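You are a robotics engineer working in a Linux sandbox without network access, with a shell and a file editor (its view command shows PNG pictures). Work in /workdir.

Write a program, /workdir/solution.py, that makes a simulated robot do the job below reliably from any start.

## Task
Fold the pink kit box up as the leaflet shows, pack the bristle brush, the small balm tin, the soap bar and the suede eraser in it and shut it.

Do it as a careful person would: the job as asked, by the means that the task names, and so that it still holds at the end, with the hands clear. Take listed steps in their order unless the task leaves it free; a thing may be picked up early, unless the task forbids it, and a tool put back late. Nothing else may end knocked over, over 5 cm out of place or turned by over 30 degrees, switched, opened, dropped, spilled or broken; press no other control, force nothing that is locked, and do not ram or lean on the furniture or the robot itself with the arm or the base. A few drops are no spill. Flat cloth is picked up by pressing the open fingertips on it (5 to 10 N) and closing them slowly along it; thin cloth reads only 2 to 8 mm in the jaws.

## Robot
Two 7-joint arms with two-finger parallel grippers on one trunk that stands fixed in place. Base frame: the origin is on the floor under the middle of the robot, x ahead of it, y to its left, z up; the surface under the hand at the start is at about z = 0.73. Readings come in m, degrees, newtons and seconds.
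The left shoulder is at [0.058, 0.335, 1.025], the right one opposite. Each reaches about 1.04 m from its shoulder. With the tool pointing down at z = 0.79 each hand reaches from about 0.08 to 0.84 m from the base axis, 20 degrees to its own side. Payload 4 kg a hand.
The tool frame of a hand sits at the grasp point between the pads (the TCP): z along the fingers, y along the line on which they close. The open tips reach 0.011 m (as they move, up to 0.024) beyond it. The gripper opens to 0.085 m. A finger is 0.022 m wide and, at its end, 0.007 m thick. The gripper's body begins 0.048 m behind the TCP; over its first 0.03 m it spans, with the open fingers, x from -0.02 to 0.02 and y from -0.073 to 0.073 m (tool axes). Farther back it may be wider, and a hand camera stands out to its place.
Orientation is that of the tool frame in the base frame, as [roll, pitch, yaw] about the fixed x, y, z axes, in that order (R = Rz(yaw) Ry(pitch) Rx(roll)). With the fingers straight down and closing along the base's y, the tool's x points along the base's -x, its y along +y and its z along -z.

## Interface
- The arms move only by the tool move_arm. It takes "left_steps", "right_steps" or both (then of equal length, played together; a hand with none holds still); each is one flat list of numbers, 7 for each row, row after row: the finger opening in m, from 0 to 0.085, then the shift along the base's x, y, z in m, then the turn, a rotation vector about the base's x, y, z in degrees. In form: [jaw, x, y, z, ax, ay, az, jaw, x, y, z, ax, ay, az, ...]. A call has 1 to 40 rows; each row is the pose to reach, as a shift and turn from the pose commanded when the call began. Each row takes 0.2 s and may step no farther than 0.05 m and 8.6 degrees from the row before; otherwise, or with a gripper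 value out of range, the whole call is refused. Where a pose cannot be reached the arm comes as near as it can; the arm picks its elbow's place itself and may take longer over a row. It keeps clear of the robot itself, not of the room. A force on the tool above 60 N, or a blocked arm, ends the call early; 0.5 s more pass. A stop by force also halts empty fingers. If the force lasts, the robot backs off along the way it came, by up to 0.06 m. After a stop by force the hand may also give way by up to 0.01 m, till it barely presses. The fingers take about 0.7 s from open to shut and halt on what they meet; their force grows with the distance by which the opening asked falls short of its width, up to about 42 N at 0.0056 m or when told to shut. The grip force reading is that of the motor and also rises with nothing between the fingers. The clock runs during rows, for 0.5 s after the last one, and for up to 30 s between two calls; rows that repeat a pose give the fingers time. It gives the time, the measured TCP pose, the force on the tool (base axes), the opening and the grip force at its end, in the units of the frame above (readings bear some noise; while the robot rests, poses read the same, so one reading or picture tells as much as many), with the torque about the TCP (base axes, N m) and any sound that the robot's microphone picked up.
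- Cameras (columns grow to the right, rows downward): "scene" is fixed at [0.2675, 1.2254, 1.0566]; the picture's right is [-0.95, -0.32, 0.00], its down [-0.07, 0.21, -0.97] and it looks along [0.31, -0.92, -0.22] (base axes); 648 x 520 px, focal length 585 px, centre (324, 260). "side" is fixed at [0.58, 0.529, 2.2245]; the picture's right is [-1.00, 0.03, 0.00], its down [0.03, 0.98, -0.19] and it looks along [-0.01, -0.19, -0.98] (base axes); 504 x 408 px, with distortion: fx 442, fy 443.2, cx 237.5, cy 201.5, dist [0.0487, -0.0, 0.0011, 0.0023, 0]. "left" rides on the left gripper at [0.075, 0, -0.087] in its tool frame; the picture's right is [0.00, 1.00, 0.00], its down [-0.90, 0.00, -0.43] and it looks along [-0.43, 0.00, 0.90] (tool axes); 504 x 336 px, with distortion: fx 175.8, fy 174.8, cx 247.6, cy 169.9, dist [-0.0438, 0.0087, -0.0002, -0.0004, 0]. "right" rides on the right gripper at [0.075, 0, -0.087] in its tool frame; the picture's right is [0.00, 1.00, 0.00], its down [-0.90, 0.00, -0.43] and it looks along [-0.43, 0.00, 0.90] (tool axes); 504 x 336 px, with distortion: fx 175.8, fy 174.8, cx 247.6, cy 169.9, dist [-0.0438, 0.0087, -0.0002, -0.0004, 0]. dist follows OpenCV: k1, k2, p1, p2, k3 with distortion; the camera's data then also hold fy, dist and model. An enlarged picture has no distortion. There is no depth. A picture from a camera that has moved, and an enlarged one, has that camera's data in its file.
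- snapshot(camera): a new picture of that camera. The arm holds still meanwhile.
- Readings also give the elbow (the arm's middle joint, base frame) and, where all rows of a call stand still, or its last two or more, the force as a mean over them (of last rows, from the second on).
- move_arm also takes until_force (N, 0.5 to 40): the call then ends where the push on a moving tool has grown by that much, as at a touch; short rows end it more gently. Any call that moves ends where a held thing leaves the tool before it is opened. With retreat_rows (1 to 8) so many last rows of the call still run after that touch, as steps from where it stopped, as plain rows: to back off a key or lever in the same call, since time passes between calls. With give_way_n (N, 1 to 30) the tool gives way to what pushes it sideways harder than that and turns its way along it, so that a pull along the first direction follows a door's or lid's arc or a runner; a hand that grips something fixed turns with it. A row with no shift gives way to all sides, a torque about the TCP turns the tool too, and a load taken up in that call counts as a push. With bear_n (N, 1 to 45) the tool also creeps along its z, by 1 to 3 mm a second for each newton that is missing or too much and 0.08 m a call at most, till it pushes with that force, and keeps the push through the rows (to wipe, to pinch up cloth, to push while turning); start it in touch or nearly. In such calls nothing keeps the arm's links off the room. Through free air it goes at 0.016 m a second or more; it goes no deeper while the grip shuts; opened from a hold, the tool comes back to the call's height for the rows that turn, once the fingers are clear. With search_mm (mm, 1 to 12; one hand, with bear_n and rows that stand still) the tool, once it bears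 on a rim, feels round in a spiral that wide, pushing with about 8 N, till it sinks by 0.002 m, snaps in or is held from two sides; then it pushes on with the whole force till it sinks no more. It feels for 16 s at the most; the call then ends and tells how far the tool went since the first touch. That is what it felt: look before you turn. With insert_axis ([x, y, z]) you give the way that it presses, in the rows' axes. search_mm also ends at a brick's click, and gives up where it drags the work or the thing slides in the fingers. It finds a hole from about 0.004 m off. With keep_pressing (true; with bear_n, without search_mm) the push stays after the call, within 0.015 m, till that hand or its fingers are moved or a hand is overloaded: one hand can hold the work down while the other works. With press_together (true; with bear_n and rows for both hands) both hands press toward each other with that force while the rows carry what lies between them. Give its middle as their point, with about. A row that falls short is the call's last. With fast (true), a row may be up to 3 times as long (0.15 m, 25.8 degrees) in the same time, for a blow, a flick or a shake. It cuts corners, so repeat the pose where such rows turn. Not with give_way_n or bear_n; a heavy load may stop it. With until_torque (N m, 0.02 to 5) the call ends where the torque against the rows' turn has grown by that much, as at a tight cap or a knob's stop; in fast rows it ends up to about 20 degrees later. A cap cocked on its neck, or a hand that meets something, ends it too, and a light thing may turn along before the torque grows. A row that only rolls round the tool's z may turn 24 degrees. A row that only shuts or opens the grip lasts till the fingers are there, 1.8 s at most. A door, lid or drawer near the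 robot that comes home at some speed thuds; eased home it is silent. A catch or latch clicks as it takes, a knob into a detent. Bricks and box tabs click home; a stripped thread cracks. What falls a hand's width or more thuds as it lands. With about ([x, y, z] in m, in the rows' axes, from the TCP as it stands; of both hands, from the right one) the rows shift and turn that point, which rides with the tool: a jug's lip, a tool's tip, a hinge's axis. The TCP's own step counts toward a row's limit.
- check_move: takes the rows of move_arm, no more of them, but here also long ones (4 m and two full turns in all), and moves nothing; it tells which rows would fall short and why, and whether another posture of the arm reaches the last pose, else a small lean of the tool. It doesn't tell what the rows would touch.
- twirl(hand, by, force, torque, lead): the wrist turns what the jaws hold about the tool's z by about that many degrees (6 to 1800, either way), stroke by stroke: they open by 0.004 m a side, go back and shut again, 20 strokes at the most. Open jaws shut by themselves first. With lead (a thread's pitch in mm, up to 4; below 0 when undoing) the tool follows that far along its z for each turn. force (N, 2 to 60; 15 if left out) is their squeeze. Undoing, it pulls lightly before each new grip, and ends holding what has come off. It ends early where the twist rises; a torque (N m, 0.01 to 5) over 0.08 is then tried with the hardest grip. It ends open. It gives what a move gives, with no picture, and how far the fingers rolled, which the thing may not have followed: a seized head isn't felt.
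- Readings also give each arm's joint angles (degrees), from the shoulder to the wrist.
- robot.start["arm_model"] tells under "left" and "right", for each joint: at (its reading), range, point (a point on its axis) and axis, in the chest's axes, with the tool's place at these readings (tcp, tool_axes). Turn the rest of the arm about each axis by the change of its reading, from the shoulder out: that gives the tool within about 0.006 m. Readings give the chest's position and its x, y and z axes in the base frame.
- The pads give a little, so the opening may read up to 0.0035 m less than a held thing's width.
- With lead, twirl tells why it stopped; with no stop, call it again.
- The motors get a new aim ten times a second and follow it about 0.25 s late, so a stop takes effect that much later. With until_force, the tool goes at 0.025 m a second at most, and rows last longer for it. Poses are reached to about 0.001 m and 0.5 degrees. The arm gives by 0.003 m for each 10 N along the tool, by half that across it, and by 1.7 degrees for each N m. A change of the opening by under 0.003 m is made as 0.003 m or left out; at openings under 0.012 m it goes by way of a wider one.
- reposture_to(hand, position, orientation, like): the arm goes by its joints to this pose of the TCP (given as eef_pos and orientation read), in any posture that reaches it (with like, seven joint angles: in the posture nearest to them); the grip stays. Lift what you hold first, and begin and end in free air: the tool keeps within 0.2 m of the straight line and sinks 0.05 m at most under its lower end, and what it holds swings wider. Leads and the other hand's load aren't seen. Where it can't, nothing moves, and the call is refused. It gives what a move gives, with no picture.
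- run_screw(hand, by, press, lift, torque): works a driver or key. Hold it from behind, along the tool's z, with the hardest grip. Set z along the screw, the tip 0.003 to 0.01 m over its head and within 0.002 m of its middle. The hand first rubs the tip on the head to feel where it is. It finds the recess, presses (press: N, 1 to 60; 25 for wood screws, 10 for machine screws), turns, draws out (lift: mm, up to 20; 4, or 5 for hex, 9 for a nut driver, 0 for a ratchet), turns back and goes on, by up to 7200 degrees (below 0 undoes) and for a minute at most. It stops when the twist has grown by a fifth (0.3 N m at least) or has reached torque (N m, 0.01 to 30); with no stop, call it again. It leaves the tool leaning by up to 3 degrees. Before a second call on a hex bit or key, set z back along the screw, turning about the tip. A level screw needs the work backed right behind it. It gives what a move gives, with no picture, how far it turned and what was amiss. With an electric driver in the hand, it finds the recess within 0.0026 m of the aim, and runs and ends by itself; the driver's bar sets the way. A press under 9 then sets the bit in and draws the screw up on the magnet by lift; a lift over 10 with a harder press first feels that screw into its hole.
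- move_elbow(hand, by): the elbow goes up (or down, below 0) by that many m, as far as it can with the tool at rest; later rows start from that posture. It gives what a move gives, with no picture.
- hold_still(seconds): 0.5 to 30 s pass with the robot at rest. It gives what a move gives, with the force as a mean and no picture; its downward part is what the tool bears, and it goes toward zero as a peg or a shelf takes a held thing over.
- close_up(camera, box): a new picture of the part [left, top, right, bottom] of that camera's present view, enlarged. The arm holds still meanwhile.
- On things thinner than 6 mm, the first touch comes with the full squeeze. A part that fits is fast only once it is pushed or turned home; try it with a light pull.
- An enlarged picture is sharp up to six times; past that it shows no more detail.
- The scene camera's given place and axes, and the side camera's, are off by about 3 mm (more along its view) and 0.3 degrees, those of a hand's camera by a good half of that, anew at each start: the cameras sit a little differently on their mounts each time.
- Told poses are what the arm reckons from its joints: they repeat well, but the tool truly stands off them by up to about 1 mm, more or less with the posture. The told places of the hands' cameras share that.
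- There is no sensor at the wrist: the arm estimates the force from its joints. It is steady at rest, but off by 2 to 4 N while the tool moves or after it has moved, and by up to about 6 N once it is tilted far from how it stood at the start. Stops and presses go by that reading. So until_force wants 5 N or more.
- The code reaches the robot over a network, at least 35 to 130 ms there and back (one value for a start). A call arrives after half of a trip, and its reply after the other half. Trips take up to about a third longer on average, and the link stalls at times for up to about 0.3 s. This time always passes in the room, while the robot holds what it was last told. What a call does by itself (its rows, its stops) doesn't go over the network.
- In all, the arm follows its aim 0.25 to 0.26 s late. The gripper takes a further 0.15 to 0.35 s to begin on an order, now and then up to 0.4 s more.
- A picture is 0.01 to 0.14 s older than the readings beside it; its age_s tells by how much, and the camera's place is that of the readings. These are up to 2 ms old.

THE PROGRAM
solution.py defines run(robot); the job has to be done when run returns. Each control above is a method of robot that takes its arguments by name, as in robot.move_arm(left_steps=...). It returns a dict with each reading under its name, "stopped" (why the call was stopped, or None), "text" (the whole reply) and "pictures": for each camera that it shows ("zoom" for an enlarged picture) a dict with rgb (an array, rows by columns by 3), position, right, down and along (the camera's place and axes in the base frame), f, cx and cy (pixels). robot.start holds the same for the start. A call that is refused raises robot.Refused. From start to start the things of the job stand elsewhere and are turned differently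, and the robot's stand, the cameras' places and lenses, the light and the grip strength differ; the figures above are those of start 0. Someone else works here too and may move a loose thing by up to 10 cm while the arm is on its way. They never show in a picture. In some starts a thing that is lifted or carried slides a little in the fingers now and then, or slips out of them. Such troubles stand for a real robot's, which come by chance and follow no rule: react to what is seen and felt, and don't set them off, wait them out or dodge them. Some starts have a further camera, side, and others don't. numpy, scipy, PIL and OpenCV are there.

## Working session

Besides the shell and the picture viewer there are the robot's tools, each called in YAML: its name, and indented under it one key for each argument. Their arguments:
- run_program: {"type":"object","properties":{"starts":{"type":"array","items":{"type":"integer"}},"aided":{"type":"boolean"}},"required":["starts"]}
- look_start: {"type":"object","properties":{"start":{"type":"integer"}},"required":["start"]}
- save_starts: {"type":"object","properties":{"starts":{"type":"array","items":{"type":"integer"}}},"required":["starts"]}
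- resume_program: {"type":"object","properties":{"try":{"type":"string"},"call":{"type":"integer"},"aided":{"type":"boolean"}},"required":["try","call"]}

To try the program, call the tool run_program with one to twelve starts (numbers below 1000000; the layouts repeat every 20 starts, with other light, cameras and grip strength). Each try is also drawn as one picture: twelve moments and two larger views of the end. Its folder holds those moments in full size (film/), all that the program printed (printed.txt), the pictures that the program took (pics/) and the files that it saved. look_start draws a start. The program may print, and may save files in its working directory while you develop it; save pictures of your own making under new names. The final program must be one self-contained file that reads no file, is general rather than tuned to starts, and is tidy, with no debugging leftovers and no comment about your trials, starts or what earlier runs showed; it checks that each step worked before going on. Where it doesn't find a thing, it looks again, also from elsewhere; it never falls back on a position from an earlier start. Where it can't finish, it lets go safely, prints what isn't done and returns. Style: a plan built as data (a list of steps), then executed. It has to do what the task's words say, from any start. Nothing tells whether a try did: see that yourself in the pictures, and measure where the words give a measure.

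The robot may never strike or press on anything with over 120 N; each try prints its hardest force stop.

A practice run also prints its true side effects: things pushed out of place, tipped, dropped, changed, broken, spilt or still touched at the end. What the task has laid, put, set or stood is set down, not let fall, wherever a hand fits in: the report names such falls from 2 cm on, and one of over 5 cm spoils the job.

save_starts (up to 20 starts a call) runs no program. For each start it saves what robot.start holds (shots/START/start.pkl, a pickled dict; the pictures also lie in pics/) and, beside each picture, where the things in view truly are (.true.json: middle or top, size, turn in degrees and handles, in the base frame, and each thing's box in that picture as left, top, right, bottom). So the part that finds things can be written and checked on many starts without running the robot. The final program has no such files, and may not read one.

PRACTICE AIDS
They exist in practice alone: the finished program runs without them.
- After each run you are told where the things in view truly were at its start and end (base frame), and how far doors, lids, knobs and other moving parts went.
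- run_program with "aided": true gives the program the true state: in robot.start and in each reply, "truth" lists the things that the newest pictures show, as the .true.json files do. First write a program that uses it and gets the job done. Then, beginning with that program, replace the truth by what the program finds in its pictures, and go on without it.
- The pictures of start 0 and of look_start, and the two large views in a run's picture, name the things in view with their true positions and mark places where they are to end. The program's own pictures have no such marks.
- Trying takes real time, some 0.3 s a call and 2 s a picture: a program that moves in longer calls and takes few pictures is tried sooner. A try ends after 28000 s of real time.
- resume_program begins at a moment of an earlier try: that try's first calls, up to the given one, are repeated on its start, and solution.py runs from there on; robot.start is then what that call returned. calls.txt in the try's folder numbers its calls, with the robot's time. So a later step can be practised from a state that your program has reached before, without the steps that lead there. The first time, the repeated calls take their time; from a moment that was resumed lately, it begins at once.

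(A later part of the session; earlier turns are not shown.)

View /workdir/v/m1.png

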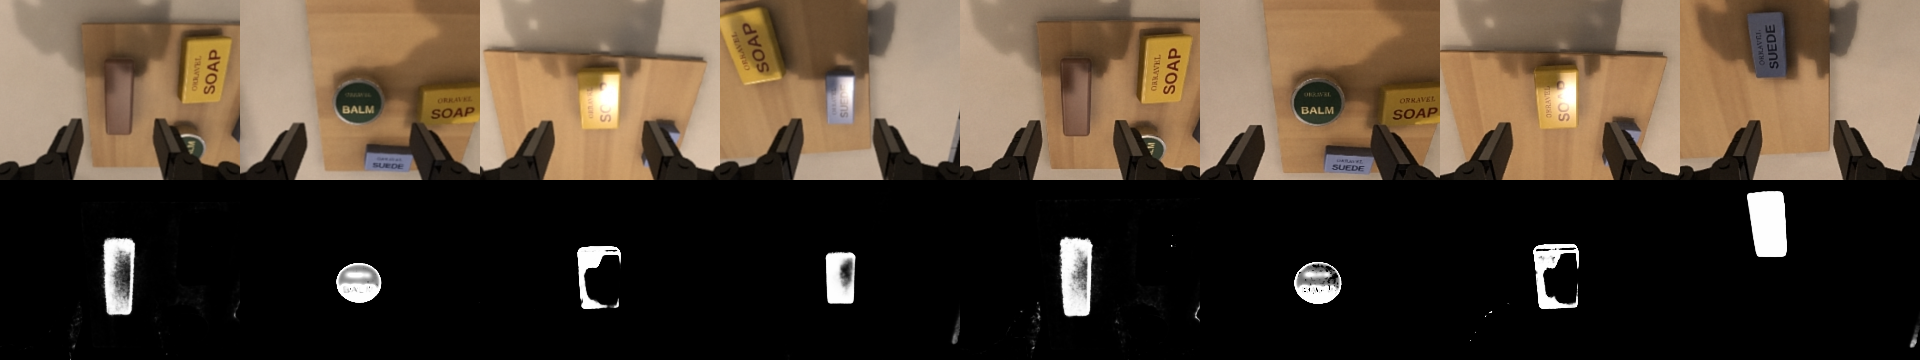

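```bash
cd /workdir && cat src/a_rig.py && cat src/ab_sight.py
```

```text
import re
from collections import namedtuple

import cv2
import numpy as np
from scipy.spatial.transform import Rotation as Rot

HANDS = ("left", "right")
SIGN = {"left": 1, "right": -1}
OTHER = {"left": "right", "right": "left"}
DOWN = np.diag([1.0, -1.0, -1.0])
SHOULDER, ARM, WRIST = (0.058, 0.335, 1.025), 0.722, 0.31


class Failed(Exception):
    """A step could not be carried out."""


def vec(*values):
    return np.array(values, float)


def sin(degrees):
    return np.sin(np.radians(degrees))


def cos(degrees):
    return np.cos(np.radians(degrees))


def turn(axis, degrees):
    return Rot.from_rotvec(np.asarray(axis, float) * degrees, degrees=True).as_matrix()


def tool_axes(heading, lean):
    """Tool pointing down, its camera toward `heading`, its body leaning by (toward x, toward y) degrees."""
    return turn((-lean[1], lean[0], 0), 1) @ turn((0, 0, 1), heading) @ DOWN


def tip_reach(jaw):
    """How far the fingertips reach beyond the TCP at this opening."""
    return np.sqrt(0.0575 ** 2 - (jaw / 2 - 0.0055) ** 2) - 0.033


def pose(point, heading, lean=(0, 0), jaw=0.0, spot=(0, 0, 0)):
    """The pose [x, y, z, heading, lean x, lean y, jaw] that brings a spot of the fingertips to a point."""
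    tcp = point - tool_axes(heading, lean) @ (np.asarray(spot, float) + (0, 0, tip_reach(jaw)))
    return np.r_[tcp, heading, lean, jaw]


def within_reach(hand, q):
    """The pose, leaned about the fingertips toward the shoulder as far as the arm needs to get there."""
    shoulder = vec(*SHOULDER) * (1, SIGN[hand], 1)
    tip = q[:3] + tool_axes(q[3], q[4:6])[:, 2] * tip_reach(q[6])
    for _ in range(3):
        way = shoulder - q[:3] + WRIST * tool_axes(q[3], q[4:6])[:, 2]
        lack = np.linalg.norm(way) - ARM
        if lack > 0:
            q = pose(tip, q[3], q[4:6] + np.degrees(lack / WRIST) * way[:2] / np.linalg.norm(way[:2]), q[6])
    return q


class Arms:
    """Moves the hands through absolute poses and keeps track of what was last commanded."""

    def __init__(self, robot):
        self.robot, self.state = robot, robot.start
        self.aim, self.heard = {}, ""
        for hand in HANDS:
            wound = self.state[hand + "_joint angles"][6] * np.sign(self.state["arm_model"][hand]["axis"][6][2])
            self.aim[hand] = self.measured(hand, wound)

    def call(self, name, **arguments):
        reply = getattr(self.robot, name)(**arguments)
        if "left_eef_pos" in reply:
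            self.state = reply
        self.heard += " ".join(line for line in reply["text"].splitlines() if "heard:" in line)
        return reply

    def measured(self, hand, near=None):
        near = self.aim[hand][3] if near is None else near
        axes = Rot.from_euler("xyz", self.state[hand + "_orientation"], degrees=True).as_matrix()
        up = -axes[:, 2]
        lean = up[:2] / max(np.hypot(*up[:2]), 1e-9) * np.degrees(np.arctan2(np.hypot(*up[:2]), up[2]))
        ahead = turn((lean[1], -lean[0], 0), 1) @ axes[:, 0]
        heading = near + (np.degrees(np.arctan2(ahead[1], ahead[0])) - near + 180) % 360 - 180
        return np.r_[self.state[hand + "_eef_pos"], heading, lean, np.clip(self.width(hand), 0, 0.085)]

    def width(self, hand):
        return self.state[hand + "_gripper_width"]

    def holds(self, hand):
        """Whether something keeps the fingers from closing as far as they were told."""
        return self.width(hand) > self.aim[hand][6] + 0.0015 and self.state[hand + "_grip_force"] > 6

    def force(self, hand):
        return np.array(self.state[hand + "_contact_force"])

    def rows(self, paths, step):
        """Poses, row by row, that lead through {hand: [pose, ...]} in steps of at most `step` m."""
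        rows, last = [], self.aim
        for k in range(max(map(len, paths.values()))):
            goal = {hand: within_reach(hand, path[min(k, len(path) - 1)]) for hand, path in paths.items()}
            gaps = [goal[hand] - last[hand] for hand in paths]
            count = max(max(np.linalg.norm(d[:3]) / step, (abs(d[3]) + np.hypot(*d[4:6])) / 8.2) for d in gaps)
            shares = np.linspace(0, 1, max(1, int(np.ceil(count - 1e-6))) + 1)[1:]
            rows += [{hand: last[hand] + share * gap for hand, gap in zip(paths, gaps)} for share in shares]
            last = goal
        return rows

    def move(self, paths, step=0.04, carrying=False, **options):
        """Run {hand: [pose, ...]}. Returns why it ended early, or None.

        Card that slips off the fingers also stops the robot; unless a thing is carried, the move then goes on.
        """
        rows, slips = self.rows(paths, step), 0
        while rows:
            part, rows = rows[:40], rows[40:]
            steps = {hand + "_steps": self.steps(hand, [row[hand] for row in part]) for hand in part[0]}
            reply = self.call("move_arm", **steps, **options)
            stopped = reply["stopped"] or ("out of reach" if "out of reach" in reply["text"] else None)
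            before = dict(self.aim)
            self.aim.update(part[-1])
            if not stopped:
                continue
            for hand in HANDS if reply["stopped"] else part[0]:
                self.aim[hand] = np.r_[self.measured(hand)[:6], self.aim[hand][6]]
            slips += 1
            if carrying or slips > 3 or "left the tool" not in stopped:
                return stopped
            row = re.search(r"row (\d+)", stopped)
            left = part[min(int(row.group(1)), len(part)) - 1 if row else -1:] + rows
            rows = self.rows({hand: [row.get(hand, before[hand]) for row in left] for hand in HANDS}, step)
        return None

    def steps(self, hand, poses):
        start = self.aim[hand]
        back = tool_axes(start[3], start[4:6]).T
        numbers = []
        for q in poses:
            spin = Rot.from_matrix(tool_axes(q[3], q[4:6]) @ back).as_rotvec(degrees=True)
            numbers += [float(np.clip(q[6], 0, 0.085)), *(q[:3] - start[:3]).tolist(), *spin.tolist()]
        return numbers


# ---------------------------------------------------------------- the things

TABLE, BOARD, CARD = 0.73, 0.009, 0.003
HALF_X, HALF_Y, WALL = 0.0765, 0.0915, 0.0495

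# size: length, width and height; patch: the coloured part of the top; spot, heading: how it goes into the box
Good = namedtuple("Good", "size patch spot heading")
GOODS = {
    "bristle brush": Good((0.082, 0.028, 0.021), (0.082, 0.029), (0.031, 0.033), -90),
    "small balm tin": Good((0.05, 0.05, 0.018), (0.041, 0.04), (-0.022, 0.038), 0),
    "soap bar": Good((0.062, 0.04, 0.018), (0.063, 0.041), (-0.021, -0.04), -90),
    "suede eraser": Good((0.054, 0.028, 0.017), (0.055, 0.029), (0.032, -0.047), -90),
}


def mirrored(half):
    return half + [(x, -y) for x, y in half[::-1]]


def cut_blank():
    """{panel: (parent, outline)}, drawn in mm with x toward the lid. Each outline closes along its crease."""
    panels = {
        "base": (None, mirrored([(-76.5, 91.5), (76.5, 91.5)])),
        "front wall": ("base", mirrored([(-76.5, 93), (-125, 93)])),
        "wall top": ("front wall", mirrored([(-125, 90), (-132, 90)])),
        "inner wall": ("wall top", mirrored([(-132, 89), (-179.5, 86), (-179.5, 67), (-182.5, 65), (-182.5, 35),
                                             (-179.5, 33)])),
        "back wall": ("base", mirrored([(76.5, 92), (126, 92)])),
        "lid": ("back wall", mirrored([(126, 87), (270, 87)])),
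        "flap": ("lid", mirrored([(270, 82), (310, 70.5)])),
    }
    for hand, s in SIGN.items():
        for name, parent, outline in (
            ("side", "base", [(-73.5, 91.5), (-73.5, 140.5), (73.5, 140.5), (73.5, 91.5)]),
            ("front ear", hand + " side", [(-73.5, 94.5), (-132.5, 94.5), (-132.5, 129), (-113, 139), (-73.5, 139)]),
            ("back ear", hand + " side", [(73.5, 94), (130.5, 94), (130.5, 129), (110, 139), (73.5, 139)]),
            ("wing", "lid", [(130, 87), (140, 104), (157, 118), (178, 128), (246.5, 128), (263, 87)]),
        ):
            panels[f"{hand} {name}"] = (parent, [(x, s * y) for x, y in outline])
    return {name: (parent, np.c_[np.array(outline) / 1000, np.full(len(outline), CARD / 2)])
            for name, (parent, outline) in panels.items()}


PANELS = cut_blank()
FOLDS = [name for name in PANELS if name != "base"]
CREASES = {("front wall", 2), ("wall top", 2), ("back wall", 2), ("lid", 1), ("lid", 2), ("lid", 3),
           *((hand + " side", edge) for hand in HANDS for edge in (1, 3))}
SLOT = np.array([(-72.5, 32, 3), (-68, 32, 3), (-68, 68, 3), (-72.5, 68, 3)]) / 1000


class Box:
    """Where the blank lies (x, y, yaw) and how far each of its panels is folded."""

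    def __init__(self, place, angle=None):
        self.place = vec(*place)
        self.angle = dict.fromkeys(FOLDS, 0.0) if angle is None else dict(angle)
        self.axes = turn((0, 0, 1), self.place[2])

    def point(self, x, y, z):
        return vec(*self.place[:2], TABLE) + self.axes @ vec(x, y, z)

    def local(self, x, y):
        return (vec(x, y) - self.place[:2]) @ self.axes[:2, :2]

    def pose(self, point, heading, lean=(0, 0), jaw=0.0, spot=(0, 0, 0)):
        """A hand's pose, given in the box's axes."""
        return pose(self.point(*point), heading + self.place[2], self.axes[:2, :2] @ lean, jaw, spot)

    def shapes(self):
        """{panel: (outline, normal)} and the outlines of the slots, in the base frame."""
        frames = {"base": (self.axes, self.point(0, 0, 0))}
        for name in FOLDS:
            parent, outline = PANELS[name]
            axes, origin = frames[parent]
            crease = outline[-1] - outline[0]
            crease *= np.sign(np.cross(crease, outline[1] - outline[0])[2]) / np.linalg.norm(crease)
            folded = axes @ turn(crease, self.angle[name])
            frames[name] = folded, origin + (axes - folded) @ outline[0]
        panels = {name: (PANELS[name][1] @ axes.T + origin, axes[:, 2]) for name, (axes, origin) in frames.items()}
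        return panels, [SLOT * (1, s, 1) @ self.axes.T + self.point(0, 0, 0) for s in (1, -1)]


# ---------------------------------------------------------------- sight

# Colours are the pinkness and the warmth of log RGB, as against the table; shade hardly changes them.
COLOUR_AXES = np.float32([(1, -1.7, 0.7), (0.5, 0.5, -1)])
COLOUR_SPREAD = np.float32([0.05, 0.09])
COLOURS = {"table": (0, 0), "board": (-0.02, 0.33), "card": (0.37, 0.18), "bristle brush": (0.15, 0.29),
           "small balm tin": (-0.26, 0.08), "soap bar": (-0.27, 0.66), "suede eraser": (0.09, -0.31)}
CUT_EDGE = 100
SHUT_FINGERS = np.array(mirrored([(0.06, 0.11), (0.28, 0.18), (0.29, 0.47), (1.2, 1.8)]))[:, ::-1]


class View:
    """A picture of a hand's camera, freed of distortion. `table` is the table's colour, if it is known."""

    def __init__(self, hand, picture, table=None):
        self.hand = hand
        self.origin = vec(*picture["position"])
        self.axes = np.c_[picture["right"], picture["down"], picture["along"]]
        self.focal = vec(picture["f"], picture.get("fy", picture["f"]))
        self.centre = vec(picture["cx"], picture["cy"])
        lens = np.array([[self.focal[0], 0, self.centre[0]], [0, self.focal[1], self.centre[1]], [0, 0, 1]])
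        rgb = cv2.undistort(picture["rgb"].astype(np.float32), lens, vec(*picture.get("dist", [0] * 5)))
        self.size = rgb.shape[1::-1]
        light = cv2.GaussianBlur(rgb.sum(2), (0, 0), 2)
        self.lit = np.clip(light / np.percentile(light, 80) * 6 - 0.7, 0, 1)
        self.trust = cv2.fillPoly(self.lit.copy(), [np.int32(SHUT_FINGERS * self.focal + self.centre)], 0)
        colour = np.log(cv2.GaussianBlur(rgb, (0, 0), 0.6) + 4) @ COLOUR_AXES.T
        self.table = np.median(colour[self.trust > 0.9], axis=0) if table is None else table
        self.colour = colour - self.table
        self.pink = np.clip((self.colour[..., 0] - 0.04) / 0.32, 0, 1)

    def pixels(self, points, mount):
        """Where points fall in the picture; `mount` corrects the camera's place (mm) and axes (degrees)."""
        seen = ((points - self.origin) @ self.axes - mount[:3] / 1000) @ turn(mount[3:], 1)
        return seen[..., :2] / np.maximum(seen[..., 2:], 0.01) * self.focal + self.centre

    def draw(self, shapes, mount):
        """The pink that the blank would show: its faces count fully, its cut edges little."""
        panels, slots = shapes
        canvas = np.zeros((self.size[1] * 3, self.size[0] * 3), np.uint8)
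        fine = lambda points: np.int32((self.pixels(np.array(points), mount) * 3 + 1) * 16)
        nearness = lambda middle: 3 * middle[2] - np.linalg.norm(middle - self.origin)
        for name in sorted(panels, key=lambda name: nearness(panels[name][0].mean(0))):
            outline, normal = panels[name]
            up = normal * CARD / 2 * np.sign((self.origin - outline[0]) @ normal)
            face, back = fine([outline + up, outline - up])
            for edge in range(len(face)):
                cut = edge > 0 and name != "base" and (name, edge) not in CREASES
                band = np.array([face[edge - 1], face[edge], back[edge], back[edge - 1]])
                cv2.fillConvexPoly(canvas, band, CUT_EDGE if cut else 255, shift=4)
            cv2.fillPoly(canvas, [face], 255, shift=4)
            if name == "base":
                cv2.fillPoly(canvas, fine(slots), CUT_EDGE, shift=4)
        drawn = cv2.resize(canvas, self.size, interpolation=cv2.INTER_AREA).astype(np.float32) / 255
        return cv2.GaussianBlur(drawn, (0, 0), 1.2) ** 2

    def misfit(self, shapes, mount, blur):
        gap, stride = (self.draw(shapes, mount) - self.pink) * self.trust, max(1, int(blur))
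        return cv2.GaussianBlur(gap, (0, 0), blur)[::stride, ::stride].ravel() * stride

    def likeness(self, name):
        """For each pixel, how likely it shows this thing."""
        odds = {kind: np.exp(-np.sum(((self.colour - colour) / COLOUR_SPREAD) ** 2, axis=2) / 2)
                for kind, colour in COLOURS.items()}
        return np.float32(odds[name] / (sum(odds.values()) + np.exp(-12)) * self.lit)

    def patches(self, image, middle, radius, mount):
        """Outlines (x, y) of the patches where an image of this view is high, on the level of `middle`."""
        span = np.arange(-radius, radius, 0.001)
        grid = np.dstack([*np.meshgrid(span, span), np.zeros((len(span),) * 2)]) + middle
        mask = np.uint8(cv2.remap(image, np.float32(self.pixels(grid, mount)), None, cv2.INTER_LINEAR) > 0.5)
        for operation, size in ((cv2.MORPH_CLOSE, 5), (cv2.MORPH_OPEN, 7)):
            mask = cv2.morphologyEx(mask, operation, cv2.getStructuringElement(cv2.MORPH_ELLIPSE, (size, size)))
        outlines = cv2.findContours(mask, cv2.RETR_EXTERNAL, cv2.CHAIN_APPROX_NONE)[0]
        return [np.float32(grid[outline[:, 0, 1], outline[:, 0, 0], :2]) for outline in outlines]


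def descend(misfit, start, spread, step, blurs):
    """Gauss-Newton on pictures, from blurred to sharp. Each value is drawn to its start, by its spread."""
    values = start.copy()
    for blur in blurs:
        steps = step * max(1, blur / 2)
        for _ in range(6):
            now = misfit(values, blur)
            slope = np.array([(misfit(values + d, blur) - misfit(values - d, blur)) / (2 * d.sum())
                              for d in np.diag(steps)])
            weighed = slope / (1 + (now / max(1, int(blur)) / 0.4) ** 2)
            change = np.linalg.solve(weighed @ slope.T + np.diag(spread ** -2.0),
                                     weighed @ now + (values - start) / spread ** 2)
            values -= change
            if np.all(abs(change) < 0.15 * steps):
                break
    return values


class Sight:
    """Finds the box, by matching its folded outline, and the goods, by colour, in the hands' pictures."""

    SPREAD, STEP = (0.05, 0.05, 10), (0.001, 0.001, 0.3)

    def __init__(self):
        self.mounts = dict.fromkeys(HANDS, np.zeros(6))

    def misfit(self, views, box, blur, mounts=None):
        shapes = box.shapes()
        return np.concatenate([view.misfit(shapes, (mounts or self.mounts)[view.hand], blur) for view in views])

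    def cost(self, views, box):
        return np.sum(self.misfit(views, box, 1.5) ** 2)

    def matches(self, views, box):
        """Whether the pink in and around the box's outline is mostly what the box explains."""
        shared = either = 0
        for view in views:
            drawn = view.draw(box.shapes(), self.mounts[view.hand])
            near = view.trust * cv2.dilate(drawn, np.ones((21, 21)))
            shared += np.sum(near * np.minimum(drawn, view.pink))
            either += np.sum(near * np.maximum(drawn, view.pink))
        self.share = shared / (either + 1), shared  #dev
        return shared > max(0.65 * either, 2000)

    def fit(self, views, box, blurs, folds=()):
        """The box nearby, with these folds free, that matches the pictures best."""
        build = lambda values: Box(values[:3], {**box.angle, **dict(zip(folds, values[3:]))})
        return build(descend(lambda values, blur: self.misfit(views, build(values), blur),
                             np.r_[box.place, [box.angle[name] for name in folds]],
                             np.r_[self.SPREAD, [8] * len(folds)], np.r_[self.STEP, [1.5] * len(folds)], blurs))

    def search(self, views, box):
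        """The box at the largest pink patch, wherever that lies."""
        found = [box]
        middle = np.mean([outline.mean(0) for outline, _ in Box((0, 0, 0), box.angle).shapes()[0].values()], axis=0)
        for view in views:
            patches = view.patches(view.pink * view.trust, box.point(0.05, 0, CARD), 0.4, self.mounts[view.hand])
            for patch in sorted(patches, key=cv2.contourArea)[-1:]:
                for yaw in (0, 90, 180, -90):
                    place = (*(patch.mean(0) - (turn((0, 0, 1), yaw) @ middle)[:2]), yaw)
                    found.append(self.fit(views, Box(place, box.angle), (16, 8, 3)))
        return min(found, key=lambda box: self.cost(views, box))

    def calibrate(self, views, box):
        """From views with each hand turned two ways, learn how the cameras sit. Returns the box."""
        mounts = lambda values: dict(zip(HANDS, values[3:].reshape(2, 6)))
        values = descend(lambda values, blur: self.misfit(views, Box(values[:3], box.angle), blur, mounts(values)),
                         np.r_[box.place, np.zeros(12)], np.r_[self.SPREAD, np.tile(np.repeat((1.5, 0.2), 3), 2)],
                         np.r_[self.STEP, np.tile(np.repeat((1, 0.2), 3), 2)], (3, 1.5, 0.7))
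        self.mounts = mounts(values)
        return Box(values[:3], box.angle)

    def track(self, views, box, expected):
        """The box after a step that should have brought some folds to the expected angles."""
        found = []
        for angle in ({**box.angle, **expected}, box.angle):
            guess = self.fit(views, Box(box.place, angle), (8, 3))
            for name in [*expected] * min(2, len(expected)):
                trials = [Box(guess.place, {**guess.angle, name: a}) for a in (angle[name], *range(0, 121, 6))]
                guess = min(trials, key=lambda trial: self.cost(views, trial)
                            + 0.3 * abs(trial.angle[name] - angle[name]))
            found.append(self.fit(views, guess, (3, 1.5, 0.7), [*expected]))
            if all(abs(found[0].angle[name] - expected[name]) < 10 for name in expected):
                break
        return min(found, key=lambda box: self.cost(views, box))

    def find(self, view, name, middle, radius):
        """(x, y, yaw) of a good that stands on the level of `middle` and within `radius` of it, or None."""
        good, best, least = GOODS[name], None, 0.45
        for patch in view.patches(view.likeness(name), middle + (0, 0, good.size[2]), radius, self.mounts[view.hand]):
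            centre, sides, yaw = cv2.minAreaRect(patch * 1000)
            fault = np.sum(abs(np.log((vec(max(sides), min(sides)) + 1) / 1000 / good.patch)))
            if fault < least:
                best, least = vec(centre[0] / 1000, centre[1] / 1000, yaw + 90 * (sides[1] > sides[0])), fault
                self.last = sides, fault  #dev
        return best
```

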